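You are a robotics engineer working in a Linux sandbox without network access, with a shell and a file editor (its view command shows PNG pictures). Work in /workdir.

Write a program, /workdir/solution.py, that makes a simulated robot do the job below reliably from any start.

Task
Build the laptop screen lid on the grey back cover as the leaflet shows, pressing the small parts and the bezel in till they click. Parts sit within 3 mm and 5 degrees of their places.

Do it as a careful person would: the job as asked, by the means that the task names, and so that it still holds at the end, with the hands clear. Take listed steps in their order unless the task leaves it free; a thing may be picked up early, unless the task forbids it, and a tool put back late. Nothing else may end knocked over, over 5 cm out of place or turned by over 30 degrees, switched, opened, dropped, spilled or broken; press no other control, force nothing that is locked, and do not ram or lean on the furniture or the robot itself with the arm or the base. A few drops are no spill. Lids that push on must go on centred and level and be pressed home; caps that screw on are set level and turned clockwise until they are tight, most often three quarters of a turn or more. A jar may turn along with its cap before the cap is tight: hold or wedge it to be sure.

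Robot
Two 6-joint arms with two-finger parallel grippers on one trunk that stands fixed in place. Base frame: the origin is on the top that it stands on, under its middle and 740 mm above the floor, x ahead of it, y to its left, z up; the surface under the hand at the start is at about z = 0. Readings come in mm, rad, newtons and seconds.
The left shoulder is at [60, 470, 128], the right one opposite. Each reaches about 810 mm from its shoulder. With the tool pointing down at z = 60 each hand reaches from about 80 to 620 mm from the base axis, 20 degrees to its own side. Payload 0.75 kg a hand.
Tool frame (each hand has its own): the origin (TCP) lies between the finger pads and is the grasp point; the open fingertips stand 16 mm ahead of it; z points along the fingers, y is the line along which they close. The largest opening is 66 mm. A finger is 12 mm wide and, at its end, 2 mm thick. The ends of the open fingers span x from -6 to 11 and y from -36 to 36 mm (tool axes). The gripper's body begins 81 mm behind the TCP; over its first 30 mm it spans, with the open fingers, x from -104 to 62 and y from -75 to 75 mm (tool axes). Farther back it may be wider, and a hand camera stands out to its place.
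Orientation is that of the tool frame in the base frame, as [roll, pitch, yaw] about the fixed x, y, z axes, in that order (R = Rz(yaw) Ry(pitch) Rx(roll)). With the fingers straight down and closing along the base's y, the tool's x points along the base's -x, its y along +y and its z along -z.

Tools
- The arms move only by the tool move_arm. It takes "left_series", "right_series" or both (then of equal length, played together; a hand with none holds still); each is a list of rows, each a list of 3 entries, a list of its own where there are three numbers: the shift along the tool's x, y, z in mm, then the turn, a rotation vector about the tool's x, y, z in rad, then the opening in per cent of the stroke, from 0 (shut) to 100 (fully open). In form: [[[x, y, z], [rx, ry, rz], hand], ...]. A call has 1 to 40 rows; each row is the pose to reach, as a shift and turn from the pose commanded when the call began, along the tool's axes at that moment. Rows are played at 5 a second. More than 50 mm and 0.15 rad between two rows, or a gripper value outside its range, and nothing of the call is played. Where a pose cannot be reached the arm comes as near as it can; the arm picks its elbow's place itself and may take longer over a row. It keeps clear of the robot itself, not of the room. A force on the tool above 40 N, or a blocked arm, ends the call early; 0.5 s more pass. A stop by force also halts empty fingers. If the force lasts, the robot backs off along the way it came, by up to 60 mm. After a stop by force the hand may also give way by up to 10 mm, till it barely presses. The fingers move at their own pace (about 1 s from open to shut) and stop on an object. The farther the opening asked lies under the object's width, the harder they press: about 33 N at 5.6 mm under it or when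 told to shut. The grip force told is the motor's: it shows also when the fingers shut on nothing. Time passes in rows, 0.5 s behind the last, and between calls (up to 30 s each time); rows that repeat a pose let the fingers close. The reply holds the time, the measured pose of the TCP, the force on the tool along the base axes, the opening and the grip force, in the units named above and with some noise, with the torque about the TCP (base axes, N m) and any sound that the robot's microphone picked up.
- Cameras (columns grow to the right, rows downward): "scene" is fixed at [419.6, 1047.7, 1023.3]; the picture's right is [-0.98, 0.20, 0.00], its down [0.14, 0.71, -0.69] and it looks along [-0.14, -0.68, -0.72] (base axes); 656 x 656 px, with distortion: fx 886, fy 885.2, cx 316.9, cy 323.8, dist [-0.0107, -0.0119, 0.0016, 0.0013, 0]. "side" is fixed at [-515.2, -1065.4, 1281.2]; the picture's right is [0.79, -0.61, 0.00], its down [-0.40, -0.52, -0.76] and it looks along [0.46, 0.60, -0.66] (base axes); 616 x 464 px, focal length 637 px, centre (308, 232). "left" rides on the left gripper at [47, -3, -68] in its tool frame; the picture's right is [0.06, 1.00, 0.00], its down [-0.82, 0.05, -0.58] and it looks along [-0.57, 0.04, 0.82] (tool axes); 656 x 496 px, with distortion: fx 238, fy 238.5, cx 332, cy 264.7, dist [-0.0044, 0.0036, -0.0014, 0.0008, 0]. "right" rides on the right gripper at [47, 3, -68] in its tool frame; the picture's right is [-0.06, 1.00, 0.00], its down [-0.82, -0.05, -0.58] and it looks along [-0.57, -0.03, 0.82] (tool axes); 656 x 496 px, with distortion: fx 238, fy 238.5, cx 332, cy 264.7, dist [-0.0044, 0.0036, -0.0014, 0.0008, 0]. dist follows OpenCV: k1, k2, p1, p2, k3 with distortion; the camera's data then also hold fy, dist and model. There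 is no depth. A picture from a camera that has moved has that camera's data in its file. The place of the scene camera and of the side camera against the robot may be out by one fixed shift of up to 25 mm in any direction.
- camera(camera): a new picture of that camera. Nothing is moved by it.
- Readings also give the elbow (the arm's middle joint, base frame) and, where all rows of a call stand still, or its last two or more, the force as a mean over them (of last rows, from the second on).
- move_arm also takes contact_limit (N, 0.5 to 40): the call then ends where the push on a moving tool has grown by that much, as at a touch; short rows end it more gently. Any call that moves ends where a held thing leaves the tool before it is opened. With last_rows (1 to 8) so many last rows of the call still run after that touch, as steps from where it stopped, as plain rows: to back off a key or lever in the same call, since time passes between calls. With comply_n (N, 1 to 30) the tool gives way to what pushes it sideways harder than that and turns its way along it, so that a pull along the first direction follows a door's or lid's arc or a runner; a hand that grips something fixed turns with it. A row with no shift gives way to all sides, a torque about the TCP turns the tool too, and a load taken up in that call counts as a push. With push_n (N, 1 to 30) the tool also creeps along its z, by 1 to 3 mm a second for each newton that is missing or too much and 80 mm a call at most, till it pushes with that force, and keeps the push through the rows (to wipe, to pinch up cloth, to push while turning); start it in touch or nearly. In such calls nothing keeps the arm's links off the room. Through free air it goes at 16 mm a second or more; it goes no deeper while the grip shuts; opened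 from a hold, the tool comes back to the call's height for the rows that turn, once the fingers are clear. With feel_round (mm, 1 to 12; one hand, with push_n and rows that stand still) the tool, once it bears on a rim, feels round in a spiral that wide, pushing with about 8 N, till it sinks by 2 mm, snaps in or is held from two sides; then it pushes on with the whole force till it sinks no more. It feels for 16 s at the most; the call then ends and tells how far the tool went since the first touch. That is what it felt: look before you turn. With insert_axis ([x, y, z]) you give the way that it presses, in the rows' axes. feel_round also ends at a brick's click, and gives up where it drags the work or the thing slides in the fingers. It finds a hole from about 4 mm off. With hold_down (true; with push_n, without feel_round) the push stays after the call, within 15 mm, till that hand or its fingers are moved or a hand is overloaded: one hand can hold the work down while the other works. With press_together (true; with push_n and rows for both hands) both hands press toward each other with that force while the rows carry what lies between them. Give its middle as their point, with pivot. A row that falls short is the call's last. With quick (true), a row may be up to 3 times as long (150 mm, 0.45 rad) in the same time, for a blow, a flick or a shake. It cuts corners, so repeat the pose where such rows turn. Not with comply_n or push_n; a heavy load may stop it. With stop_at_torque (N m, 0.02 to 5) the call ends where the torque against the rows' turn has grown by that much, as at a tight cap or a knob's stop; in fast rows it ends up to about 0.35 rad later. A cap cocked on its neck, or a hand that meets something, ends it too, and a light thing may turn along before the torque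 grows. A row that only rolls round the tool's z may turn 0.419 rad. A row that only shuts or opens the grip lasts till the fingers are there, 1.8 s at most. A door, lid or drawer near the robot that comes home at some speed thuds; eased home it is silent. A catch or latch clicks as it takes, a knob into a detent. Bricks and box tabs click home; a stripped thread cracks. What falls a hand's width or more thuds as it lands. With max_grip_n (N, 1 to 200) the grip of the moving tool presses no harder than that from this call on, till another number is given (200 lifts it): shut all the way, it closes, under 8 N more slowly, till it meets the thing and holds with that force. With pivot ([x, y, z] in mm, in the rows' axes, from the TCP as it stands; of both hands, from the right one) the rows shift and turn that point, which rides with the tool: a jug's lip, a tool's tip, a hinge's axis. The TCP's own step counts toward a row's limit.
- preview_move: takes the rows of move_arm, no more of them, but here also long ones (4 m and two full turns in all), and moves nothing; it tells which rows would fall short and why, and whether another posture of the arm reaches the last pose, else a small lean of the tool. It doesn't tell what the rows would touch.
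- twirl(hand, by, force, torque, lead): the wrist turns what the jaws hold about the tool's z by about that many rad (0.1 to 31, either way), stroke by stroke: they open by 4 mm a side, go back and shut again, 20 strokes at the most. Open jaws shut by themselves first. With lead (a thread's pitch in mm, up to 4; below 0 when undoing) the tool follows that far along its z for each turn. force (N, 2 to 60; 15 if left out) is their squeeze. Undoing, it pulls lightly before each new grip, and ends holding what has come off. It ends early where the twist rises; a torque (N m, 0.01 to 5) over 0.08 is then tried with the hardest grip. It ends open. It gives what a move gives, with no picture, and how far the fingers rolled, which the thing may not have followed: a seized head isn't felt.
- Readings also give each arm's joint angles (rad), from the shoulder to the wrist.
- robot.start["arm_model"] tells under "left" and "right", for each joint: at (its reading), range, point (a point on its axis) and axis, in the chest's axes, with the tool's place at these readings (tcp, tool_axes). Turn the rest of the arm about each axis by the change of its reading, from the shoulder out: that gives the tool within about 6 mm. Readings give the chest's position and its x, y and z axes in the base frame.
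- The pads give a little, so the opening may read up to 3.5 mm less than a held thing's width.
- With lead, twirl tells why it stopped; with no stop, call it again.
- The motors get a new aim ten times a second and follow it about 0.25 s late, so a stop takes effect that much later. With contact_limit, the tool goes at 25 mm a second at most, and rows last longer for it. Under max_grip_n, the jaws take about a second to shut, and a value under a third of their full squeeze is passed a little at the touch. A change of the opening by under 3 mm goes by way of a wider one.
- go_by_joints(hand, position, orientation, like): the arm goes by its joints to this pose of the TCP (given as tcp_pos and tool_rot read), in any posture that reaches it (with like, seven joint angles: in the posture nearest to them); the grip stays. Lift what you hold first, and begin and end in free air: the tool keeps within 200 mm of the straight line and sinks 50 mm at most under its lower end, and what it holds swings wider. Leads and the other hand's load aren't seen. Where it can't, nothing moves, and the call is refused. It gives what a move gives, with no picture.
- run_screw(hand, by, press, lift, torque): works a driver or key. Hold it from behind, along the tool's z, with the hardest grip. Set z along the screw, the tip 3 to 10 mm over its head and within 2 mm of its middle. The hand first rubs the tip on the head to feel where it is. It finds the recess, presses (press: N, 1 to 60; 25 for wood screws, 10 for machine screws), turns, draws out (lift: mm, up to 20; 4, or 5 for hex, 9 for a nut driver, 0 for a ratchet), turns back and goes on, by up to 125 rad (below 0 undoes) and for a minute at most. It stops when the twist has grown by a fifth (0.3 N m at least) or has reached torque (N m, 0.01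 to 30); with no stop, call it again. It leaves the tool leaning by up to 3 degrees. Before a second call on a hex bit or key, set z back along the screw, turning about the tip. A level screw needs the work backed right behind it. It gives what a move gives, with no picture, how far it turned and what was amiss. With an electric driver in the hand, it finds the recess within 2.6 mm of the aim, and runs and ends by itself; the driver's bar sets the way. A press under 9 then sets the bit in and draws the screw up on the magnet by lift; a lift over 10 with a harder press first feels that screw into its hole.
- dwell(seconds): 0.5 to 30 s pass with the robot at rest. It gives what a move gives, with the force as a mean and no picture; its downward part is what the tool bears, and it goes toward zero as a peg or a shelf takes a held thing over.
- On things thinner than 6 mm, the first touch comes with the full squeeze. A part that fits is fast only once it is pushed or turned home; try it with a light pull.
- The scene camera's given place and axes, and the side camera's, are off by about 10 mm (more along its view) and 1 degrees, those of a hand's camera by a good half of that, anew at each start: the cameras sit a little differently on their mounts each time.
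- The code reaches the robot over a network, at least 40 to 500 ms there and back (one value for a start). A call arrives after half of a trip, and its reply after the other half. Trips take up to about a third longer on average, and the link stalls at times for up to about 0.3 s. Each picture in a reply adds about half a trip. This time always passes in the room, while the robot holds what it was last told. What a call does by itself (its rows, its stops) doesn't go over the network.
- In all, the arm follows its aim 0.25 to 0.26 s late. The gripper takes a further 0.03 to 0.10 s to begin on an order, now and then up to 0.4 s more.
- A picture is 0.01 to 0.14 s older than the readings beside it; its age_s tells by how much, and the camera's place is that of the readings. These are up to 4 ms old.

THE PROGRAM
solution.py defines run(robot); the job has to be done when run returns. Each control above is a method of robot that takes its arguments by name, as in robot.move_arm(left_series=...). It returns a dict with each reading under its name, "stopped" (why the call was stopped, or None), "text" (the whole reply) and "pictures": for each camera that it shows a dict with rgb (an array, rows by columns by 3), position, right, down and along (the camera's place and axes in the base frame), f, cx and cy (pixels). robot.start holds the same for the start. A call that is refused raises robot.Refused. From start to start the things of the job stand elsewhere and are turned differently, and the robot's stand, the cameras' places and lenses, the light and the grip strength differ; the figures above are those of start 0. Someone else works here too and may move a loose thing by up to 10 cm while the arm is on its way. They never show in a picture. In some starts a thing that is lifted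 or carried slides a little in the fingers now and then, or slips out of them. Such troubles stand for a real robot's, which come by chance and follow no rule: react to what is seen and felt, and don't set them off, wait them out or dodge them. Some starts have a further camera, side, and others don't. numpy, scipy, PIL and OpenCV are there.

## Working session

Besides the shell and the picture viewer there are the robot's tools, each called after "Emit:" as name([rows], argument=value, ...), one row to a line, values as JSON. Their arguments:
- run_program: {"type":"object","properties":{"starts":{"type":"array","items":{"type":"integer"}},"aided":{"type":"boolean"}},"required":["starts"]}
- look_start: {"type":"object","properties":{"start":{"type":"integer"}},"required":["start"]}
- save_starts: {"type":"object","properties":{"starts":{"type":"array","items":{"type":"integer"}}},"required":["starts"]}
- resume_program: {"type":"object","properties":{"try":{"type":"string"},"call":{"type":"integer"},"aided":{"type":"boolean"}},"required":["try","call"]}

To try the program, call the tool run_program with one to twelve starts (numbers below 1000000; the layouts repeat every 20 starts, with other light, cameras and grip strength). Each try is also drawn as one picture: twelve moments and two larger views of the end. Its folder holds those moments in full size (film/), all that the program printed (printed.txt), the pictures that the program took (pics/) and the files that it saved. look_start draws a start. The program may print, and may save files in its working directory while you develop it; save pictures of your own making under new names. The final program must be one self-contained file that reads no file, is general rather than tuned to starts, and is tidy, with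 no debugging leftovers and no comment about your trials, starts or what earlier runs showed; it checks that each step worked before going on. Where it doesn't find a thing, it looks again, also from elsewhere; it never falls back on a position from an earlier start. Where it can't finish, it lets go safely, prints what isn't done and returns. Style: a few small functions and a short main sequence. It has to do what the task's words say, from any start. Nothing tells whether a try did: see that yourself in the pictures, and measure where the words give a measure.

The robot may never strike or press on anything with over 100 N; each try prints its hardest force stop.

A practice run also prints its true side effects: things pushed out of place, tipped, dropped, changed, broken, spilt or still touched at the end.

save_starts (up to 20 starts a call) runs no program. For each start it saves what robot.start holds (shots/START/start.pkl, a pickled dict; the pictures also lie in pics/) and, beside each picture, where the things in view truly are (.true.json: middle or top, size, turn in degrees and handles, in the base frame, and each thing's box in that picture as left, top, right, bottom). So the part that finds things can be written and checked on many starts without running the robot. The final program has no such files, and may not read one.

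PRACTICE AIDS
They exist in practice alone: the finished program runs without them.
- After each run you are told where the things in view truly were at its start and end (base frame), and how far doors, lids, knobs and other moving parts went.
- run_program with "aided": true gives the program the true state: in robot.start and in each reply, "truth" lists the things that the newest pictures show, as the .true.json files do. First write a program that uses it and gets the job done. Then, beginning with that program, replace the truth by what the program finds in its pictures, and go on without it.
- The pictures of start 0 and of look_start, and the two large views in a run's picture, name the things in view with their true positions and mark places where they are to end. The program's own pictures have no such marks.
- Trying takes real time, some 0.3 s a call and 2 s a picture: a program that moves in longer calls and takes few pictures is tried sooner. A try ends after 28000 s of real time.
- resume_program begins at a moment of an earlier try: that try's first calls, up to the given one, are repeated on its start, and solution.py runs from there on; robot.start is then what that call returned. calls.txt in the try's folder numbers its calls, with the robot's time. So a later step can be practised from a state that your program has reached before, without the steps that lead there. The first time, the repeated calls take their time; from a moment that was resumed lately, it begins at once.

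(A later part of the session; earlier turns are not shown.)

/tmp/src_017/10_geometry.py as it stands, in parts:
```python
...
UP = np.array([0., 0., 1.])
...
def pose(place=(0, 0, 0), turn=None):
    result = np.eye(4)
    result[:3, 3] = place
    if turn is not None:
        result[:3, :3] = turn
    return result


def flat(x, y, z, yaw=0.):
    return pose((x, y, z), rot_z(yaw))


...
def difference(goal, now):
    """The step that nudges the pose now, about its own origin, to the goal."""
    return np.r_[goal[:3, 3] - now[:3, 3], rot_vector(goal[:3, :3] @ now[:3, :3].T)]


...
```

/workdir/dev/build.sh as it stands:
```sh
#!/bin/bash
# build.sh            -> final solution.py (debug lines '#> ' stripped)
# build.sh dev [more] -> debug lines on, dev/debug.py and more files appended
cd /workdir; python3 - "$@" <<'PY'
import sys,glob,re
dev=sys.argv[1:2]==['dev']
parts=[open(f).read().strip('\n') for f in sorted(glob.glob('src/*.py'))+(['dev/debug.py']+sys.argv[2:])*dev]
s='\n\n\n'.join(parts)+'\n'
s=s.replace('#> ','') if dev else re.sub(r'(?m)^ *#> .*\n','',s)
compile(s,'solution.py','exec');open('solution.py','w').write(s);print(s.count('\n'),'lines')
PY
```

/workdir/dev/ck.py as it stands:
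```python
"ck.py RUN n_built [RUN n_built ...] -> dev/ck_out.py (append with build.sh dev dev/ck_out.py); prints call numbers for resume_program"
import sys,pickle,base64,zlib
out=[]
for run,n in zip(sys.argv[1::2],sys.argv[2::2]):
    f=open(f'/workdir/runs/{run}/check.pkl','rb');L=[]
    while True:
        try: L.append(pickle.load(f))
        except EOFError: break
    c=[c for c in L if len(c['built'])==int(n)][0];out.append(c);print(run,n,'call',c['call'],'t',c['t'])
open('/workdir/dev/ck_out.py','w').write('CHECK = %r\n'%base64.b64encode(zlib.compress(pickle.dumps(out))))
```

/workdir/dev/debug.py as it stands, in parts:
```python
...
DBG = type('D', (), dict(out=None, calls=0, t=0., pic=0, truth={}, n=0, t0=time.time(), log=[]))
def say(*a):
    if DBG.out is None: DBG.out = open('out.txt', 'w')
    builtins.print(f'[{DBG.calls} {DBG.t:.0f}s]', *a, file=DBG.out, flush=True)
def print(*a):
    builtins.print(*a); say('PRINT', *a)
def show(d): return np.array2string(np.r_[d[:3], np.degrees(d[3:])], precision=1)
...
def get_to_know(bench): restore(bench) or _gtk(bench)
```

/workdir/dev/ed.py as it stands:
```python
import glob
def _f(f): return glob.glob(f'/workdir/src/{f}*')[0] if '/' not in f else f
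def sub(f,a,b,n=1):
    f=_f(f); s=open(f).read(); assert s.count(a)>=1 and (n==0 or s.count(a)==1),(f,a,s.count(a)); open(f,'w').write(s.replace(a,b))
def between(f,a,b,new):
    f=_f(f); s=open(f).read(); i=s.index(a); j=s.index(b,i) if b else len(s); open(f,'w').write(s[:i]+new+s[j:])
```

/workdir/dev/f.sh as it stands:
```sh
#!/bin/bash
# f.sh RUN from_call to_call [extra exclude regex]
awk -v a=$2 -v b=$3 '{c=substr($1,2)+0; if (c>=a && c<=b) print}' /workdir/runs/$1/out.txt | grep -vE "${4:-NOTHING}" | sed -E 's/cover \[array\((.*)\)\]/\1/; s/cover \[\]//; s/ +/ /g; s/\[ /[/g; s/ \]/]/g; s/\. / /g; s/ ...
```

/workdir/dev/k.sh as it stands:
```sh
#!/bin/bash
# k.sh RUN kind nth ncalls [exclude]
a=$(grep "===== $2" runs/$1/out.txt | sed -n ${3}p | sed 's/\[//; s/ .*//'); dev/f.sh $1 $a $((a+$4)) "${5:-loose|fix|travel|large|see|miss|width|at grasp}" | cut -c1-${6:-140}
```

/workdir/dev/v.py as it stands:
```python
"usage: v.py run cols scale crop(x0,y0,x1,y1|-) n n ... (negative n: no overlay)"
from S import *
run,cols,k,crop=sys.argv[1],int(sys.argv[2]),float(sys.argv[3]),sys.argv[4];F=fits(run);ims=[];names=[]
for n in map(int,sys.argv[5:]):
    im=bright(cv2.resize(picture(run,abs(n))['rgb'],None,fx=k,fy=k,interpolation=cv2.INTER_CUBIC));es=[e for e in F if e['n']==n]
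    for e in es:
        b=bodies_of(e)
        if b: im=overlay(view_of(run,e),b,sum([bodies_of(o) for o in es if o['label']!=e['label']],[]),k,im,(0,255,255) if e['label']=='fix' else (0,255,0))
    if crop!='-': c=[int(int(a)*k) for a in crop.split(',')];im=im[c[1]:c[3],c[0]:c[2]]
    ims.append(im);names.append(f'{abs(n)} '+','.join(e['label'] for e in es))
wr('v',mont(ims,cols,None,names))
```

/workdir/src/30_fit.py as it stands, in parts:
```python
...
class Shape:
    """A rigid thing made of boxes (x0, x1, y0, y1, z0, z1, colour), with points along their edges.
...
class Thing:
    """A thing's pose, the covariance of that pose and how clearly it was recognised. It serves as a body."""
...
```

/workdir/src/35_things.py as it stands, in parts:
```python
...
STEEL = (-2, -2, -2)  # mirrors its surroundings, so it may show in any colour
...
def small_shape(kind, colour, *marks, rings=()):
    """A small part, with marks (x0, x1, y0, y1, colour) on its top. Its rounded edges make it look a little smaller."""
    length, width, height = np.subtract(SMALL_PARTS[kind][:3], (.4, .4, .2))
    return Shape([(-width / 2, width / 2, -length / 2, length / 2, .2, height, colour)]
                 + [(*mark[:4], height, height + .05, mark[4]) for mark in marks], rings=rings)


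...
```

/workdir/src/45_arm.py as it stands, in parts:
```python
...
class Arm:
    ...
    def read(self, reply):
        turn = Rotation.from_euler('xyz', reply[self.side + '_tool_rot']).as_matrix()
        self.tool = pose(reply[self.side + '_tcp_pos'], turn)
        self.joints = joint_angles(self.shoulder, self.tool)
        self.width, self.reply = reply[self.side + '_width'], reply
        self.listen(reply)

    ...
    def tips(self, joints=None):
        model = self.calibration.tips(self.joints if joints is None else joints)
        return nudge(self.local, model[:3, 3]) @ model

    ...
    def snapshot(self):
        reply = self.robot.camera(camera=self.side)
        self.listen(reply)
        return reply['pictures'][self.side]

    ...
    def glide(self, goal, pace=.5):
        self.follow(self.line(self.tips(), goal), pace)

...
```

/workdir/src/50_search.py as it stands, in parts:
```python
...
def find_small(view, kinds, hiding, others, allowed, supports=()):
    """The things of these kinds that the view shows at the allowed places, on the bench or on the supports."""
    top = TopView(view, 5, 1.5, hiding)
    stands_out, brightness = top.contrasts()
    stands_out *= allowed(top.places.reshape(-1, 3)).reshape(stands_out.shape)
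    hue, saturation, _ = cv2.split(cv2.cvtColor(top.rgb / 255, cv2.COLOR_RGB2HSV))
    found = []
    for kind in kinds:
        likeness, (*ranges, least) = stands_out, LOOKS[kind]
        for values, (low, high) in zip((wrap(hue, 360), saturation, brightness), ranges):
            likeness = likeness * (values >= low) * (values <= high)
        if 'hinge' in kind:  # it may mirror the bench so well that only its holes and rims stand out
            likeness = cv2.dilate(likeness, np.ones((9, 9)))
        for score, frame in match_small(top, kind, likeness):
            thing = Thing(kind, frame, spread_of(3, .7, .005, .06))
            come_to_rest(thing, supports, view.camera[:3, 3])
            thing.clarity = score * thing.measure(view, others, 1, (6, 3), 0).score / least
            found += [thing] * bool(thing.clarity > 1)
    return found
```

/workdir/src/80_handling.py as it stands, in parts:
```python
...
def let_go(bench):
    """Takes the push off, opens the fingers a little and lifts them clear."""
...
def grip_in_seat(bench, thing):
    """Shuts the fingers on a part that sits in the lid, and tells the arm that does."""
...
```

```bash
cd /workdir && dev/f.sh 028_start129 336 457 "loose|fix|travel|large|see|width" | cut -c1-150; dev/k.sh 028_start129 "left hinge" 1 62 | cut -c1-140
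```

```text
[336] TRUE panel [3 -1 11 0 0 1] tilt 3 [11.0, 47.0] est-true [1.5 -0.4 9.5] 
[336] miss [-1.4 1.4 -6 1.3 0.1 -0.2]
[337] press 0 [1.7 -1.4 6.1 -0.9 -0.1 -0.2] [-0.8, 3.9, 6.0] 1.4
[337] TOUCH panel [1.7 -1.4 6.1 -0.9 -0.1 -0.2]
[341] TRUE panel [-2 0 26 0 0 1] tilt 2 [26.0, 57.0] est-true [0.5 -0.2 5.8] [0., 1]
[350] TRUE panel [2 0 15 0 0 0] tilt 1 [15.0, 42.0] est-true [0.9 -0.1 3.3] [0., 1]
[350] miss [-0.3 0.4 -3.8 0.6 0.5 0.1]
[356] TRUE panel [2 0 18 0 0 0] tilt 1 [18.0, 44.0] est-true [1.1 -0.5 2.4] [0., 1]
[356] miss [-0.5 0.9 -5.9 0.4 0.3 -0.1]
[357] press 0 [-0.1 0.3 0.2 0.3 0.1 -0] [-0.6, 2.4, 3.2] 1.2
[357] TOUCH panel [-0.1 0.3 0.2 0.3 0.1 -0]
[358] press 3 [0.3 0.2 -0.3 0.5 -0.1 0.1] [-3.2, 4.8, 9.0] 1.2
[364] SITS panel 0.83 [0 0.2 0 0.2 0 0.1]
[364] TRUE panel [2 0 12 0 0 0] tilt 0 [12.0, 34.0] est-true [1 0.2 0] 
[364] ===== bezel
[364] == move bezel right 0.6 grasp [-86 0.5 6.7 0 10 -90] from [327.6 -400.9 8.5 -0.1 -1.3 87.8] to [368.7 -15.5 9.1 0 0 -3]
[370] at grasp [0.5 0.4 0.5 -0.2 -0.1 0.4] bias [0.1 -1.6 0.9 0.3 -0.2 -0.3]
[373] TRUE bezel [-22 -389 35 0 0 91] tilt 2 [35.0, 50.0] est-true [0.2 -1.2 1.7] 
[375] side view 90 15 True 54
[378] TRUE bezel [-1 3 33 0 0 0] tilt 0 [33.0, 43.0] est-true [-0.5 0.3 0.3] 
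[387] TRUE bezel [0 2 17 0 0 0] tilt 0 [17.0, 27.0] est-true [0.7 -0.3 -1.2] 
[387] miss [-0.8 -1.7 -4.7 0.1 -0.4 0.1]
[393] TRUE bezel [1 2 15 0 0 0] tilt 1 [15.0, 33.0] est-true [0.7 -0 3.7] 
[393] miss [-1.8 -1.9 -7.6 -1.1 0.5 0]
[397] TRUE bezel [0 0 16 0 0 1] tilt 1 [16.0, 29.0] est-true [-0.1 -0.3 1.4] 
[397] miss [0.1 0.3 -6.3 -0.4 0.7 -0.3]
[403] TRUE bezel [1 2 14 0 0 0] tilt 1 [14.0, 30.0] est-true [0.4 0.1 4] [0., 1]
[403] miss [-1.6 -2 -6.9 -0.6 1 0.2]
[404] press 0 [1.4 2.8 4.8 0.4 -1 0] [-1.1, -0.5, 5.6] 31.6
[404] TOUCH bezel [1.4 2.8 4.8 0.4 -1 0]
[408] TRUE bezel [-2 -2 28 0 0 0] tilt 2 [28.0, 48.0] est-true [0 -0.2 5.4] [0., 1]
[415] TRUE bezel [0 0 16 0 0 0] tilt 1 [16.0, 28.0] est-true [0.9 0.5 1.3] [0., 1]
[415] miss [-1.2 -1.1 -6.2 -0.6 0 -0]
[416] press 0 [0.3 0.2 3 0.2 0.3 0] [-1.7, -1.4, 5.3] 31.6
[416] TOUCH bezel [0.3 0.2 3 0.2 0.3 0]
[417] press 3 [0.7 1 2.6 0.2 0.3 0] [-3.1, -5.4, 10.6] 31.6
[423] SITS bezel 0.79 [-0.2 -0 0.9 0.1 0.1 -0.3]
[423] TRUE bezel [0 1 11 0 0 0] tilt 0 [11.0, 19.0] est-true [-0.2 -1 -1] [0., 1]
[430] poke [-86 0 18.1] 3 [0.4 -0.3 -0.5 0.2 0.1 -0.1] [-1.6, 4.6, 6.7]
[431] poke [-86 0 18.1] 7 [0.4 -0.5 -0.6 0.2 0.1 -0.1] [-0.6, 3.3, 13.9]
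[432] TEXT heard: snap
[432] poke [-86 0 18.1] 10 [0.2 -0.2 -0.7 0.2 0.2 -0.1] [-1.5, 2.9, 21.2]
[434] TRUE bezel [0 0 9 0 0 0] tilt 0 [9.0, 18.0] est-true [-0.2 -0 1] 
[434] ===== cap
[434] == move cap left 1.5 grasp [0 0 4.6 0 0 0] from [211.6 23.1 -0 0 0 75.3] to [263.9 102.1 12 0 0 -3]
[439] at grasp [0.2 0.6 -0.7 0.5 0.1 0.2] bias [-0.4 -3.3 1 -0.7 -0.3 1.8]
[442] TRUE cap [-159 31 28 0 0 -102] tilt 0 [28.0, 36.0] est-true [0.6 -0.4 -0.2] 
[444] TRUE cap [-111 113 35 0 0 180] tilt 1 [35.0, 43.0] est-true [-0.9 -0.3 0.8] 
[450] miss [-0.8 1.1 -5.3 0.2 0.2 0.3]
[450] TRUE cap [-109 111 22 0 0 180] tilt 1 [22.0, 30.0] est-true [-0.8 -0 0.8] 
[451] press 0 [-0.6 0.5 1.1 0.9 0.3 -0.1] [-1.7, 1.9, 2.2] 29.3
[451] TOUCH cap [-0.6 0.5 1.1 0.9 0.3 -0.1]
[452] TEXT heard: snap
[452] press 2 [-0.7 0.1 0.1 1 0.4 -0.1] [-0.9, 1.4, 7.6] 29.3
[457] SITS cap 0.8 [0 0 0.7 0 0 0]
[457] TRUE cap [-111 112 12 0 0 180] tilt 0 [12.0, 20.0] est-true [0.3 -0 0.7] [0., 1]
[457] ===== cap
[457] == move cap right 1.5 grasp [0 0 4.6 0 0 0] from [188.1 -132 -0.1 -0 0 29.5] to [252.3 -121.6 12 0 0 -3]
[60] ===== left hinge
[60] == move left hinge left 1.2 grasp [-20.5 0 2.5 0 0 180] from [526.9 110.3 0 -0 -0 -93.4] to [285.3 101 9 0 0 -3]
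[70] TRUE left hinge [152 136 26 0 0 -90] tilt 0 [26.0, 35.0] est-true [0.6 -1.2 1.5] 
[73] TRUE left hinge [-90 112 32 0 0 0] tilt 1 [32.0, 43.0] est-true [-0.2 0.6 1.8] 
[76] TRUE left hinge [-89 111 20 0 0 0] tilt 1 [20.0, 30.0] est-true [0.4 -0.2 0.5] 
[77] TEXT heard: snap
[77] press 0 [-0.1 0.3 0.3 0.9 1.1 0.1] [0.0, 0.4, 2.4] 24.9
[77] TOUCH left hinge [-0.1 0.3 0.3 0.9 1.1 0.1]
[82] SITS left hinge 0.9 [-0.1 -0.1 -0.2 -0.5 -0.1 0.1]
[82] TRUE left hinge [-90 112 9 0 0 0] tilt 0 [9.0, 18.0] est-true [0.7 -0.1 -0.2] 
[82] ===== right hinge
[82] == move right hinge right 0.0 grasp [-20.5 0 2.5 0 0 180] from [242.4 -193.9 -0.2 0 -0 -2.9] to [273.7 -122.7 9 0 0 -3]
[93] TRUE right hinge [-119 -186 27 0 0 0] tilt 0 [27.0, 37.0] est-true [-0.6 0.6 0.3] 
[95] TRUE right hinge [-90 -115 33 0 0 0] tilt 1 [33.0, 43.0] est-true [-0.3 0.5 1.2] 
[98] TRUE right hinge [-89.1 -111.6 18 0 0 1] tilt 1 [18.0, 30.0] est-true [0.3 0.8 2.3] 
[99] press 0 [-0.9 -0.4 1.5 -0.5 1.2 0.4] [-1.0, 0.0, 2.7] 24.9
[99] TOUCH right hinge [-0.9 -0.4 1.5 -0.5 1.2 0.4]
[100] TEXT heard: snap
[100] press 1.5 [-0.8 -0.2 -0.3 -0.5 1.3 0.4] [-1.4, -2.2, 4.0] 24.9
[105] SITS right hinge 0.84 [-0 -0 0.2 0.7 -0.1 0.5]
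[105] TRUE right hinge [-90.1 -112.6 9 0 0 1] tilt 0 [9.0, 18.0] est-true [0.7 0.6 0.2] 
[105] ===== aerial
[105] == move aerial left 0.0 grasp [0 0 2.6 0 0 90] from [510.5 235.4 -0.3 -0.1 0 13.5] to [464.4 64.9 9 0 0 -3]
[114] TRUE aerial [128 257 28 0 0 16] tilt 0 [28.0, 35.0] est-true [-0.5 1.4 -0.3] 
[116] TRUE aerial [89 83 34 0 0 0] tilt 0 [34.0, 41.0] est-true [0.4 1.5 -1.3] 
[120] TRUE aerial [92 83 18 0 0 0] tilt 1 [18.0, 25.0] est-true [0.7 0.8 -0.9] 
[121] press 0 [1 -1.2 1.5 -0.5 -0.2 0.1] [0.4, -0.8, 1.2] 8.1
[121] TOUCH aerial [1 -1.2 1.5 -0.5 -0.2 0.1]
```

```bash
cd /workdir && cat > dev/caps.py <<'E'
import glob,re,sys,numpy as np
rows=[]
for r in sorted(glob.glob('/workdir/runs/0[1-9][0-9]_start*')):
    b=int(r.split('/')[-1][:3])
    if b<int(sys.argv[1]) or b in (20,21,23,26,27): continue
    try: T=open(r+'/out.txt').read()
    except: continue
    for ph in T.split('===== ')[1:]:
        if not ph.startswith('cap'): continue
        s='';side=re.findall(r'move cap (\w+) \S+ grasp \[(.*?)\]',ph)
        for l in ph.split('\n'):
            m=re.search(r'(press|poke) (?:\[.*?\] )?(\S+) \[(.*?)\] \[(.*?)\]',l)
            if m:
                d=[float(x) for x in m[3].split()];f=float(m[4].split(',')[2])
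                s+=f" {m[1][:2]}{m[2]}({d[0]:.1f},{d[1]:.1f},{d[2]:.1f}|{f:.0f})" if m[1]=='press' else f" k{m[2]}({d[2]:.1f}|{f:.0f})"
            h=re.search('heard: (.*)',l)
            if h: s+=' '+''.join(w[0].upper() for w in re.findall('snap|pop',h[1]))
            if 'SITS' in l: s+=' /'
        rows.append((r.split('/')[-1].replace('start',''),side[-1][0][0] if side else '',side[-1][1].split()[4] if side else '',s))
import collections
print(len(rows),collections.Counter(re.sub(r'\(.*?\)','',x[3]) [:40] for x in rows).most_common(40))
for x in rows:
    if 'P' in x[3]: print(*x[:3],x[3][:210])
z=np.array([[float(v) for v in re.findall(r'pr[02]\(.*?,.*?,(.*?)\|(.*?)\)',x[3])[k]] for x in rows if 'P' not in x[3] and 'pr2' in x[3] for k in (-2,-1)]).reshape(-1,4)
print(np.percentile(np.c_[z,z[:,0]-z[:,2]],[0,5,25,50,75,95,100],axis=0).round(1))
E
python3 dev/caps.py 18
```

```text
136 [(' pr0 S pr2 /', 68), (' S pr0 /', 28), (' pr0 pr0 S pr2 /', 11), (' pr0 pr2 S pr4 /', 6), (' pr0 S pr0 /', 4), (' pr0 pr2 pr0 S pr2 /', 4), (' pr0 pr0 pr2 S pr4 /', 2), (' pr0 pr2 pr4 / k0 S k2', 2), (' pr0 pr2 pr4 S pr0 /', 2), (' pr0 pr2 pr4 / k0 k2 k4 k7 k0 k2 k4 k7 k', 1), (' pr0 pr2 S pr0 /', 1), (' pr0 SP pr0 pr2 pr4 / k0 k2 k4 k7 k0 k2 ', 1), (' pr0 pr2 pr0 pr0 S pr2 /', 1), (' pr0 pr0 pr0 pr2 pr4 / P pr0 S pr2 /', 1), (' pr0 pr2 pr0 S pr0 /', 1), (' pr0 SP pr2 pr4 / k0 k2 k4 k7 k0 k2 k4 k', 1), (' P pr0 pr0 SS pr2 /', 1), (' pr0 SP pr2 pr4 / k0 k2 k4 k0 k2 k4 k0 k', 1)]
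019_63 r 30.  pr0(-0.3,-0.8,7.9|10) pr2(-0.3,-1.3,7.9|13) pr4(-0.2,-1.3,7.9|10) / k0(7.3|10) k2(7.5|6) k4(7.2|8) k7(7.0|16) k0(6.5|8) k2(6.5|7) k4(6.4|11) k7(6.2|17) k0(6.5|7) k2(6.5|10) k4(6.5|9) k7(6.5|14) pr0(-0.9,1.2,-0
022_91 l 38.  pr0(-0.7,1.5,0.5|1) SP pr0(-0.6,0.7,0.2|2) pr2(-0.5,0.5,-0.0|5) pr4(-0.5,0.6,-0.2|8) / k0(0.6|4) k2(0.5|7) k4(0.4|10) k7(0.3|16) k0(0.1|4) k2(-0.1|8) k4(-0.2|11) k7(-0.3|14) k0(0.5|2) k2(0.5|7) k4(0.3|12) k7(0
024_93 l -20.  pr0(1.5,2.6,5.9|6) pr0(0.7,2.2,6.0|10) pr0(0.0,1.0,6.1|7) pr2(0.5,2.7,6.0|10) pr4(0.8,3.8,5.9|14) / P pr0(-0.2,-1.1,2.6|2) S pr2(-0.2,-1.5,0.7|3) /
025_109 r 0.  pr0(-0.2,0.3,0.5|2) SP pr2(-0.2,0.3,-2.1|3) pr4(-0.2,0.6,-2.3|12) / k0(0.4|3) k2(0.2|8) k4(0.2|12) k7(0.0|18) k0(-0.0|1) k2(-0.3|7) k4(-0.4|11) k7(-0.7|17) k0(0.7|4) k2(0.4|10) k4(0.3|14) k7(0.2|17)
025_111 l 38.  P pr0(-0.7,1.4,0.4|1) pr0(-0.1,0.6,0.2|2) SS pr2(-0.3,-0.4,-0.7|3) /
028_129 r 0.  pr0(-0.5,-0.5,-0.3|1) SP pr2(-0.3,-0.6,-2.6|3) pr4(-0.3,-0.1,-2.9|11) / k0(0.4|2) k2(0.3|6) k4(0.2|11) k0(-0.0|3) k2(-0.2|6) k4(-0.3|10) k0(0.2|1) k2(-0.1|6) k4(-0.2|10) k0(0.2|4) k2(0.1|7) k4(-0.0|12) P k3(-0
[[-0.8  0.  -2.5  0.  -0.4]
 [-0.4  0.  -1.9  2.   0.5]
 [ 0.   1.  -1.4  3.   1. ]
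 [ 0.5  2.  -1.   4.   1.2]
 [ 1.1  2.  -0.3  5.8  1.6]
 [ 2.4  7.   0.6  9.1  3.2]
 [ 8.2 13.   5.9 13.   6.5]]
```

```bash
cd /workdir && ls runs | grep -E "^02[67]"; cat dev/x_pop.py; for r in runs/026* runs/027*; do echo $r; dev/f.sh $(basename $r) 0 2000 "loose|fix|travel|large|see|miss|width|SITS" | cut -c1-170 | tail -32; done; grep -n "cap" src/35_things.py
```

```text
026_start109
027_start93
_build = build
def build(bench):
    get_to_know(bench)
    bench.sounds[:] = ['pop', 'snap']
    attempt(bench, mend); say('MENDED', bench.sounds)
    for kind in ORDER[len(bench.built):][:2]:
        say('=====', kind); fit(bench, kind); attempt(bench, mend)
runs/026_start109
[650] --- bezel (0, -137)
[654] poke [0 -137 18] 3 [-0.2 -0.1 0.8 0.4 0 -0.1] [-0.7, -1.0, 8.5]
[655] poke [0 -137 18] 7 [-0.2 0 0.7 0.4 0 0.1] [-0.5, -1.1, 17.4]
[656] poke [0 -137 18] 10 [-0.2 0.1 0.5 0.4 0 0.1] [-2.7, -3.3, 21.6]
[657] poke [0 -137 18] 13 [-0.2 0.3 0.4 0.5 0.1 -0.1] [-1.4, -1.8, 26.7]
[660] T lay panel [367.0, 0.0, 23.0] [12.0, 34.0] t0; lid hinge [309.0, 116.0, 14.0] [9.0, 18.0] t0; hinge cap [253.0, -112.0, 16.0] [12.0, 20.0] t0; er aerial [455.0, 86
[660] --- bezel (-86, 112)
[665] poke [-86 112 18] 3 [0.1 -0.8 0.5 0 -0.4 -0] [-1.4, 2.5, 10.0]
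[666] poke [-86 112 18] 7 [0 -0.9 0.5 0.2 -0.1 -0] [-1.9, 2.7, 15.8]
[667] poke [-86 112 18] 10 [0 -1 0.4 0.2 -0.1 0.1] [-0.9, 2.2, 21.8]
[668] poke [-86 112 18] 13 [0.1 -1.1 0.3 0.3 -0 0.1] [-1.7, 2.6, 27.5]
[671] T lay panel [367.0, 0.0, 23.0] [12.0, 34.0] t0; lid hinge [309.0, 116.0, 14.0] [9.0, 18.0] t0; hinge cap [253.0, -112.0, 16.0] [12.0, 20.0] t0; er aerial [455.0, 85
[671] {'name': 'new display panel', 'centre': [367.0, 0.0, 23.0], 'size': [268.0, 158.0, 22.0], 'yaw': -90.0, 'tilt': 0, 'foot_top_z': [12.0, 34.0]}
[674] --- grip
[676] at grasp [0.1 0 -0.2 -0.4 -0 -0.1] bias [-0.1 -1.5 -1.9 -1.8 1.7 1.8]
[677] --- lift
[679] T lay panel [367.0, 0.0, 23.0] [12.0, 34.0] t0; lid hinge [309.0, 116.0, 14.0] [9.0, 18.0] t0; hinge cap [253.0, -112.0, 16.0] [13.0, 20.0] t0; er aerial [455.0, 85
[679] [-0.5, -2.1, -3.3]
[679] --- lift
[680] TEXT heard: snap
[681] T lay panel [367.0, -1.0, 23.0] [12.0, 34.0] t0; lid hinge [309.0, 116.0, 14.0] [9.0, 19.0] t0; hinge cap [252.0, -112.0, 17.0] [13.0, 21.0] t0; er aerial [454.0, 8
[681] [0.7, 1.1, -2.3]
[681] --- lift
[683] T lay panel [367.0, 0.0, 23.0] [12.0, 35.0] t0; lid hinge [309.0, 116.0, 15.0] [10.0, 20.0] t0; hinge cap [253.0, -112.0, 18.0] [14.0, 22.0] t0; er aerial [454.0, 8
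[683] [0.6, 1.0, -2.3]
[683] --- lift
[684] TEXT heard: pop
[685] T lay panel [366.0, 0.0, 23.0] [12.0, 34.0] t0; lid hinge [309.0, 116.0, 14.0] [9.0, 18.0] t0; hinge cap [252.0, -111.0, 19.0] [15.0, 23.0] t1; er aerial [454.0, 85
[685] [0.6, 0.9, 0.8]
[686] TEXT heard: snap
[691] PRINT not fitted: bumper, bumper
[691] END ['snap', 'pop', 'snap'] real 1031 cpu 4
runs/027_start93
[459] TRUE cap [-36 -213 27 0 0 28] tilt 0 [27.0, 35.0] est-true [0.2 -0 0.2] [1., 1]
[461] TRUE cap [-112 113 35 0 0 180] tilt 0 [35.0, 43.0] est-true [-0.1 -1.5 0.7] [1., 1]
[469] TRUE cap [-109 116 26 0 0 180] tilt 1 [26.0, 33.0] est-true [-0.7 -2.3 0.3] [1., 1]
[471] TRUE cap [-110 114 22 0 0 180] tilt 1 [22.0, 31.0] est-true [-0.7 -1 1.3] [1., 1]
[472] press 0 [-0.4 1 5.9 -0.3 -0.5 0] [-0.6, -5.1, 6.4] 29.2
[472] TOUCH cap [-0.4 1 5.9 -0.3 -0.5 0]
[473] press 2 [0.4 2.8 5.7 -0.1 -0.6 0.1] [-0.3, -1.4, 12.0] 29.2
[474] press 4 [0.6 3.8 6.3 0 -0.7 0.1] [-0.3, -0.3, 12.0] 29.2
[477] TRUE cap [-110 111 30 0 0 180] tilt 1 [30.0, 38.0] est-true [-0.8 -1.1 1] [1., 1]
[482] TRUE cap [-110 113 22 0 0 180] tilt 1 [22.0, 30.0] est-true [-0.1 -1.2 1.2] [1., 1]
[483] TEXT heard: snap
[483] press 0 [-0.1 -1.3 0.9 -0.3 -0.2 0.1] [-1.9, -5.6, 1.3] 29.2
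[483] TOUCH cap [-0.1 -1.3 0.9 -0.3 -0.2 0.1]
[488] TRUE cap [-110 112 12 0 0 180] tilt 0 [12.0, 20.0] est-true [-0.7 0 0.7] [1., 0]
[488] ===== cap
[488] == move cap left 1.6 grasp [0 0 4.6 0 0 0] from [502.2 205.6 0.4 -0 -0 46.8] to [128.1 0 0 0 0 57.7]
[495] at grasp [-0.6 0.8 -0.6 0.2 0.2 -0.1] bias [-0.1 0.1 -0.5 0.1 0.4 0.3]
[498] TRUE cap [192 283 28 0 0 -131] tilt 0 [28.0, 36.0] est-true [0.5 0.4 -0.1] 
[501] press 0 [-0.5 0.5 1 0.3 0 -0.2] [-0.1, -0.3, 1.7] 29.2
[502] press 2 [-0.3 1.1 -2.1 0.6 0 -0.2] [0.5, 1.0, 1.1] 29.2
[505] == move cap right 1.6 grasp [0 0 4.6 0 0 0] from [128.4 1.5 -2 0.2 -0.7 57.4] to [183 -176.7 12 0 0 -2.3]
[511] at grasp [0.7 1 0.3 -0.3 -0.1 0] bias [-0 0.2 1.8 -0.4 -0.5 -1.5]
[514] TRUE cap [-173 61 27 0 0 -120] tilt 0 [27.0, 34.0] est-true [-0.3 0.6 -0.3] [1., 0]
[516] TRUE cap [-108 -114 35 0 0 180] tilt 0 [35.0, 43.0] est-true [-0.8 -0.1 -0] [1., 0]
[519] TRUE cap [-109 -110 24 0 0 -179] tilt 1 [24.0, 32.0] est-true [-1.3 -0.1 -0.3] [1., 0]
[520] press 0 [-0.8 -0.2 0.6 -0 0.6 0] [-0.4, 1.4, 1.7] 29.2
[520] TOUCH cap [-0.8 -0.2 0.6 -0 0.6 0]
[521] TEXT heard: snap
[521] press 2 [-0.7 -0 -0.5 -0 0.6 0] [-0.9, -1.7, 6.7] 29.2
[526] TRUE cap [-110 -112 12 0 0 -179] tilt 0 [12.0, 20.0] est-true [-0.7 0 0.7] 
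[527] PRINT not fitted: bumper, bumper
[527] END ['snap'] real 930 cpu 11
13:         'panel', 'bezel', 'cap', 'cap', 'bumper', 'bumper')
21:    'cap': (30, 13, 8, [(-110.7, 112, FLOOR + 3), (-110.7, -112, FLOOR + 3)]),
94:    'clip': small_shape('clip', WHITE), 'cap': small_shape('cap', BLACK), 'bumper': small_shape('bumper', RED),
```

```bash
cd /workdir && sed -n 10,99p src/35_things.py | cut -c1-170; grep -n camera runs/028_start129/calls.txt | awk -F: '$1>470 && $1<525' | cut -d: -f2 | awk '{print $1}' | tr '\n' ' '; dev/f.sh 027_start93 0 455 "loose|fix|travel|large|see|miss|SITS" | cut -c1-170 | head -16
```

```text
BOTH = (1, -1)

ORDER = ('left hinge', 'right hinge', 'aerial', 'aerial', 'microphone', 'webcam', 'catch', 'clip', 'clip',
         'panel', 'bezel', 'cap', 'cap', 'bumper', 'bumper')
# length, width, height and the seats (x, y, z) on the cover
SMALL_PARTS = {
    'aerial': (36, 9, 6, [(91.4, 85.3, FLOOR), (91.4, -85.3, FLOOR)]),
    'microphone': (16, 9, 6, [(91.4, 46.1, FLOOR)]),
    'webcam': (54, 9, 6, [(91.4, 0, FLOOR)]),
    'catch': (12, 9, 6, [(91.4, -46.1, FLOOR)]),
    'clip': (18, 12, 7, [(-88.6, 55, FLOOR), (-88.6, -55, FLOOR)]),
    'cap': (30, 13, 8, [(-110.7, 112, FLOOR + 3), (-110.7, -112, FLOOR + 3)]),
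    'bumper': (16, 7, 8, [(90, 126, FLOOR + 5), (90, -126, FLOOR + 5)]),
}


def cover_boxes():
    def raised(x0, x1, y0, y1, height, colour=GREY):
        return x0, x1, y0, y1, FLOOR, FLOOR + height, colour
    boxes = [(-102.5, 102.5, -145, 145, 5.7, FLOOR, GREY), raised(-50, 60, -85, 85, .2, FOIL),
             raised(99.5, 102.5, -145, 145, 2), raised(-102.5, -99.5, -104, 104, 2)]
    for s in BOTH:
        boxes += [raised(x, x + 12, s * 91, s * 102, 1.2, COPPER) for x in (-30, 30)]
        boxes += [raised(x, x + 24.8, s * 107.6, s * 128.4, 1.6, FOAM) for x in (-67.3, 47.7)]
        boxes += [raised(-89.9, -87.3, s * y - 1.3, s * y + 1.3, 5, GOLD) for y in (100.2, 124.2)]
        boxes += [raised(-102.5, 102.5, s * 142, s * 145, 2), raised(-102.5, -99.5, s * 120, s * 145, 2),
                  raised(82.8, 84.8, s * 105, s * 119, 5.2), raised(-76.4, -77.8, s * 71, s * 85, 5.2),
                  raised(30, 54, s * 134.6, s * 137, 5.2)]
    for length, width, _, seats in SMALL_PARTS.values():
        a, b = width / 2 + 1.35, length / 2 + 1.35
        for (x, y, z), s in itertools.product(seats, BOTH):
            if z == FLOOR:
                boxes += [raised(x + s * a, x + s * (a + .7), y - b + 1, y + b - 1, 1.9),
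                          raised(x - a + 1, x + a - 1, y + s * b, y + s * (b + .7), 1.9)]
    return boxes


def nest_shape():
    """The nest with the cover in it. The slopes from its fences down to the cover show no edges."""
    boxes, slopes = [(-113.2, 113.2, -155.7, 155.7, .7, 5.7, BEIGE)], []
    for s in BOTH:
        boxes += [(s * 104.7, s * 109.5, -65.2, 65.2, 5.7, 9.5, BEIGE), (-46.3, 46.3, s * 147.2, s * 151.9, 5.7, 9.5, BEIGE)]
        slopes += [(s * 102.5, s * 104.7, -65.2, 65.2, 5.7, 9.4, GREY), (-46.3, 46.3, s * 145, s * 147.2, 5.7, 9.4, GREY)]
    return Shape(boxes + cover_boxes(), 3.5, rounded=slopes)


def hinge_shape(s):
    """The left (s = 1) or right hinge, with its origin between the two holes."""
    return Shape([(-7.9, 7.9, -s * 19.8, s * 27.8, 0, 1.7, STEEL), (-18, -7.9, -6, 6, 0, 1, STEEL),
                  (-36, -23, -11, 11, 0, .8, STEEL), (7.9, 105.5, s * 24, s * 27.8, 0, 5.2, STEEL)], 1.5,
                 rounded=[(-25, -16, -13, 13, .5, 8.5, STEEL)], rings=[(0, 12, 1.7, 2.4), (0, -12, 1.7, 2.4)])


def panel_shape():
    return Shape([(-79, 79, -134, 134, 0, 2.9, SILVER), (-69.3, 76.3, -131, 131, 2.9, 3, GLASS),
                  (-79, -69.3, -110.5, 110.5, 2.9, 3, CREAM)]
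                 + [(-9, 15, s * 84.5, s * 86.1, 3, 22, BLUE) for s in BOTH], 2.5)


def bezel_shape():
    plates, skirts = [(-101, -69.8, -143.5, 143.5), (75.8, 101, -117.7, 117.7)], []
    for s in BOTH:
        plates += [(-69.8, 75.8, s * 128.8, s * 143.5), (75.8, 101, s * 134.3, s * 143.5),
                   (75.8, 86.1, s * 117.7, s * 134.3), (93.8, 101, s * 117.7, s * 134.3)]
        skirts += [(s * 101, s * 102.5, -145, 145), (-101, 101, s * 143.5, s * 145)]
    pockets = [(86.1, 93.8, s * 117.7, s * 134.3, 5.5, 6, GREY) for s in BOTH]
    return Shape([(*plate, 8.5, 9, SATIN) for plate in plates] + [(*skirt, 2.6, 9, SATIN) for skirt in skirts], 2.5,
                 rounded=pockets)


def small_shape(kind, colour, *marks, rings=()):
    """A small part, with marks (x0, x1, y0, y1, colour) on its top. Its rounded edges make it look a little smaller."""
    length, width, height = np.subtract(SMALL_PARTS[kind][:3], (.4, .4, .2))
    return Shape([(-width / 2, width / 2, -length / 2, length / 2, .2, height, colour)]
                 + [(*mark[:4], height, height + .05, mark[4]) for mark in marks], rings=rings)


SHAPES = {
    'nest': nest_shape(),
    'tapes and pads': Shape([box for box in cover_boxes() if box[6] in (COPPER, FOAM)], 3.5),
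    'left hinge': hinge_shape(1), 'right hinge': hinge_shape(-1), 'panel': panel_shape(), 'bezel': bezel_shape(),
    'aerial': small_shape('aerial', BLACK, (-3.8, 3.8, -16.7, 16.7, COPPER)),
    'webcam': small_shape('webcam', GREEN, (-3, 3, 10, 22, FOIL), (-3, 3, -22, -10, FOIL), (-4, 4, -4, 4, FOAM)),
    'microphone': small_shape('microphone', PINK, rings=[(0, 0, 5.8, 1.5)]), 'catch': small_shape('catch', GOLD),
    'clip': small_shape('clip', WHITE), 'cap': small_shape('cap', BLACK), 'bumper': small_shape('bumper', RED),
    'long bar': Shape([(-7.5, 7.5, -110, 110, 0, 12, BEIGE)], 2.5),
    'short bar': Shape([(-7.5, 7.5, -60, 60, 0, 12, BEIGE)], 2.5),
    'leaflet': Shape([(0, 328, -210, 210, -3, 0, WHITE)], 6),
    'mat': Shape([(-140, 140, -200, 200, -1, 0, MAT)], 100),
}
472 480 482 491 500 508 516 [0] restored 428 809.7 809.7
[428] pose now - then [0.4 0.3 0.4 0 -0.1 0]
[428] pose now - then [0.1 -0.1 0.1 0 0 0]
[433] poke [-86 0 18.1] 3 [1 1 0.8 0.3 0.1 0] [-0.3, -0.3, 9.2]
[434] poke [-86 0 18.1] 7 [0.9 1 0.7 0.1 0.1 -0] [-2.6, -4.1, 16.3]
[435] poke [-86 0 18.1] 10 [0.8 1.3 0.6 0.1 0.1 -0] [-1.0, -2.1, 19.6]
[436] poke [-86 0 18.1] 13 [0.8 1.3 0.5 -0.1 0.2 0] [-2.9, -4.0, 29.7]
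[441] at grasp [0.2 -0.1 0.4 -0.1 0 -0.2] bias [0.3 -0.9 0.7 -0.2 -2.8 -0.7]
[442] TEXT heard: snap
[442] width 24.8
[445] MENDED ['pop', 'snap', 'snap']
[445] ===== cap
[445] == move cap left 1.5 grasp [0 0 4.6 0 0 0] from [491.6 290 0 0 -0 44.9] to [192 47.1 12 0 0 -2.3]
[450] == move cap right 2.7 grasp [0 0 4.6 0 0 0] from [254.9 -279.8 -0 -0 -0 27.1] to [192 47.1 12 0 0 177.7]
```

```bash
cd /workdir && python3 dev/v.py 028_start129 2 3 200,150,460,370 -480 -516
```

```text
(no output)
```

View /workdir/view/v.png

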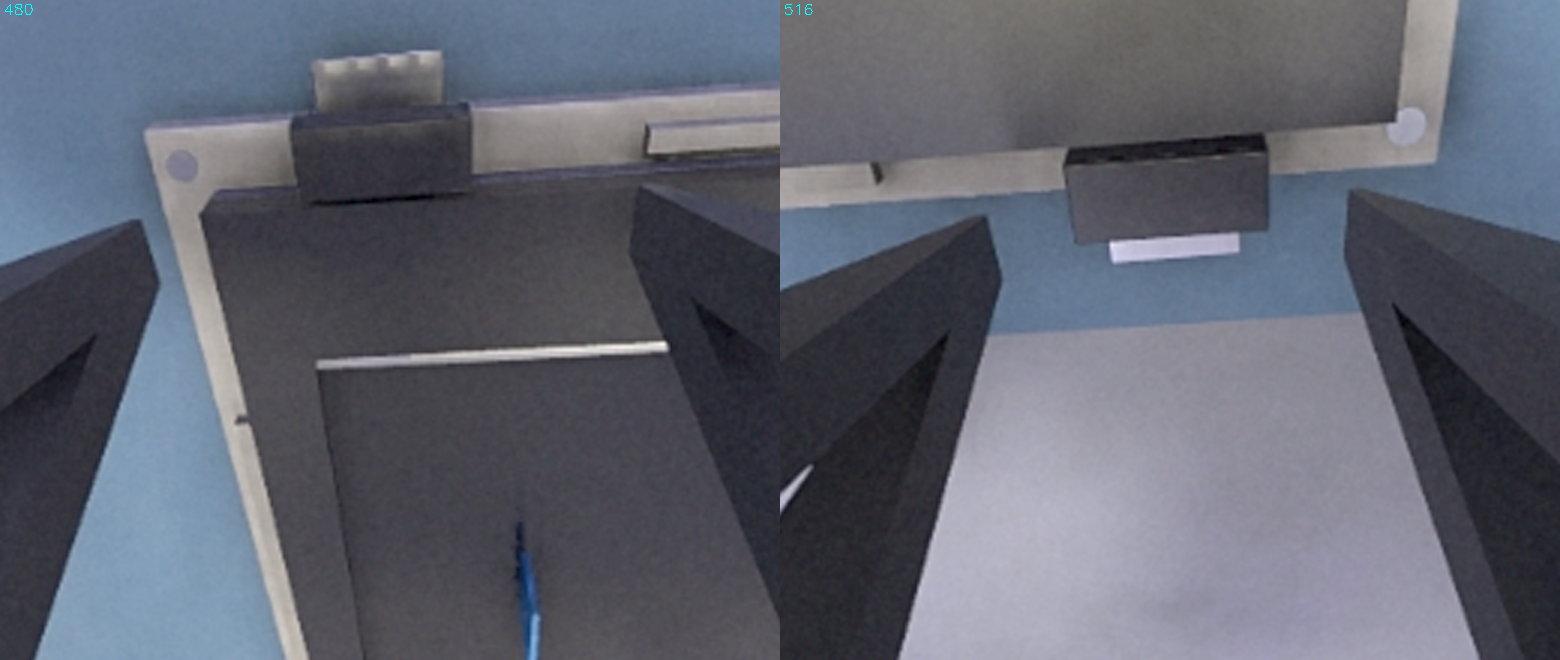

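```bash
cd /workdir && python3 - <<'E'
import sys; sys.path.insert(0,'dev')
from ed import *
sub('35_', """    'aerial': small_shape(""", """    'hinge leaf': Shape([(-36, -28, -11, 11, 0, .8, STEEL)], 1.5),
    'aerial': small_shape(""")
sub('70_', """    if 'hinge' in kind:
""", """    if kind == 'hinge leaf':
        return [(flat(-37, 0, -2.5, np.pi), 22, 0), (flat(-38, 0, -2.5), 22, 3)]
    if 'hinge' in kind:
""")
E
cat > dev/x_pop.py <<'E'
def tr(bench, arm):
    arm.snapshot(); say('T', '; '.join(f"{t['name'][:9]} {t['centre']} {t['foot_top_z']} y{t['yaw']} t{t['tilt']}" for t in DBG.last if 'hinge' in t['name'] or 'cover' in t['name']).replace('.0', ''))
def build(bench):
    get_to_know(bench)
    hinge = bench.built[1]
    arm = grip_in_seat(bench, Thing('hinge leaf', hinge.pose)); tr(bench, arm)
    for k in range(4):
        if bench.sounds and k > 1: break
        arm.glide(pose(UP * 1.5) @ arm.tips(), .2)
        say('tug', show(difference(arm.tips() @ bench.hold.grip, hinge.pose)), arm.reply[arm.side + '_force']); tr(bench, arm)
    let_go(bench); tr(bench, arm)
E
python3 dev/ck.py 028_start129 13 025_start109 13; ./dev/build.sh dev dev/ck_out.py dev/x_pop.py; grep -E "heard|=====|move cap" runs/022_start91/out.txt | tail -14 | cut -c1-170
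```

```text
028_start129 13 call 605 t 1291.5
025_start109 13 call 620 t 1150.9
2104 lines
[381 934s]   TEXT heard: snap
[386 942s] ===== panel
[419 1015s] ===== bezel
[454 1103s]   TEXT heard: snap
[456 1107s] ===== cap
[456 1107s] == move cap left 8.9 grasp [  2.   -0.    7.1   0.   38.  180. ] from [ 92.5  37.7  -0.1   0.    0.  120.5] to [201.9 161.   12.    0.    0.   -0. ]
[487 1169s]   TEXT heard: snap, pop
[523 1246s] ===== cap
[523 1246s] == move cap right 1.5 grasp [0.  0.  4.6 0.  0.  0. ] from [ 302.1 -155.7   -0.2    0.     0.   148.1] to [201.8 -63.   12.    0.    0.   -0. ]
[540 1291s]   TEXT heard: snap
[545 1299s] ===== bumper
[573 1361s]   TEXT heard: snap
[575 1365s] ===== bumper
[603 1429s]   TEXT heard: snap
```

Emit:
resume_program(try="028_start129", call=605, aided=true)

```text
start 129: the program ran to its end; ended at 1321 s after 15 calls; force stops 0; side effects: none; picture: runs/029_start129/film.png
truly, at the start (base frame, mm): new display panel middle [235.0, 320.0, 21.0], turned -5.0 degrees; left lid hinge middle [518.0, 101.0, 5.0], turned -180.0 degrees; hinge cap middle [188.0, -125.0, 4.0], turned -58.0 degrees; copper aerial middle [491.0, 257.0, 3.0], turned -73.0 degrees; white wire clip middle [408.0, 277.0, 3.0], turned 135.0 degrees; right lid hinge middle [281.0, -189.0, 5.0], turned -90.0 degrees; hinge cap middle [204.0, 31.0, 4.0], turned 168.0 degrees; copper aerial middle [518.0, -321.0, 3.0], turned 67.0 degrees; white wire clip middle [515.0, -235.0, 3.0], turned 88.0 degrees; green webcam board middle [192.0, 136.0, 3.0], turned 17.0 degrees; pink microphone middle [155.0, -169.0, 3.0], turned 89.0 degrees; gold lid catch middle [423.0, -192.0, 3.0], turned -79.0 degrees; new black bezel middle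 [342.0, -389.0, 14.0], turned 1.0 degrees; red bumper middle [201.0, -56.0, 4.0], turned 165.0 degrees; red bumper middle [441.0, -300.0, 4.0], turned -60.0 degrees; grey back cover middle [363.0, 0.0, 11.0], turned -90.0 degrees
truly, at the end (base frame, mm): new display panel middle [366.0, 0.0, 23.0], turned -90.0 degrees; left lid hinge middle [308.0, 115.0, 14.0], turned -90.0 degrees; hinge cap middle [253.0, -113.0, 16.0], turned -89.0 degrees; copper aerial middle [454.0, 85.0, 12.0], turned -90.0 degrees; white wire clip middle [273.0, 54.0, 12.0], turned 90.0 degrees; right lid hinge middle [309.0, -115.0, 14.0], turned -88.0 degrees; hinge cap middle [252.0, 112.0, 17.0], turned 89.0 degrees; white wire clip middle [274.0, -56.0, 12.0], turned -90.0 degrees; green webcam board middle [454.0, 0.0, 12.0], turned -89.0 degrees; pink microphone middle [454.0, 46.0, 12.0], turned 90.0 degrees; gold lid catch middle [454.0, -46.0, 12.0], turned -90.0 degrees; new black bezel middle [363.0, 0.0, 14.0], turned -90.0 degrees; red bumper middle [201.0, -56.0, 4.0], turned 165.0 degrees; red bumper middle [441.0, -300.0, 4.0], turned -60.0 degrees; thumb nut middle [388.0, 732.0, 63.0], turned -90.0 degrees; red brace middle [388.0, 800.0, 52.0], turned -90.0 degrees
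not fitted: bumper, bumper
```

```bash
cd /workdir && grep -vE "loose|fix|large|see" runs/029_start129/out.txt | cut -c1-330 | sed 's/  */ /g'
```

```text
[0 0s] restored 605 1291.5 1291.5
[605 0s] pose now - then [ 0.2 -0.1 0. 0. 0. 0. ]
[605 0s] pose now - then [ 0.2 0.7 -0.6 0. 0.1 0. ]
[605 0s] travel left [275. 470. 200. 0. 0. -91.7] [33.] off [0, 0]
[606 1296s] travel right [ 236.7 -120.8 21.5 0. 0. 177. ] [26.] off [0, 0]
[609 1303s] at grasp [ 0.8 0.6 -0.2 0.2 0.2 0.1] bias [-0.1 -1.6 2.6 0.7 -1.3 -0.2]
[610 1304s] width 20.9
[611 1304s] T left lid [308, 116, 14] [9, 18] y-90 t0; hinge cap [252, -113, 16] [12, 20] y-89 t0; right lid [308, -115, 14] [9, 18] y-88 t0; hinge cap [252, 112, 17] [13, 21] y89 t0; grey back [363, 0, 11] [6, 16] y-90 t0
[612 1307s] TEXT heard: snap
[612 1307s] tug [ 0.7 -0. 0.8 0. -0.2 -0.1] [1.5, 1.6, -4.0]
[613 1307s] T left lid [308, 115, 14] [9, 19] y-90 t0; hinge cap [252, -113, 16] [13, 20] y-89 t0; right lid [309, -115, 14] [9, 19] y-88 t0; hinge cap [252, 112, 18] [14, 21] y89 t0; grey back [363, 0, 11] [6, 16] y-90 t0
[614 1310s] tug [ 0.8 0.1 1.1 0. -0.1 -0.1] [1.1, 1.3, -2.8]
[615 1310s] T left lid [308, 115, 14] [9, 19] y-90 t0; hinge cap [252, -113, 17] [13, 21] y-89 t0; right lid [309, -115, 14] [9, 19] y-88 t0; hinge cap [252, 112, 18] [14, 22] y89 t0; grey back [363, 0, 11] [6, 16] y-90 t0
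[616 1312s] TEXT heard: pop
[617 1313s] TEXT heard: snap
[619 1316s] T left lid [308, 115, 14] [9, 18] y-90 t0; hinge cap [253, -113, 16] [12, 20] y-89 t0; right lid [309, -115, 14] [9, 18] y-88 t0; hinge cap [252, 112, 17] [13, 21] y89 t0; grey back [363, 0, 11] [6, 16] y-90 t0
[619 1316s] travel right [ 275. -470. 200. 0. 0. 91.7] [26.] off [0, 0]
[620 1320s] PRINT not fitted: bumper, bumper
[620 1320s] END ['snap', 'pop', 'snap'] real 1352 cpu 2
```

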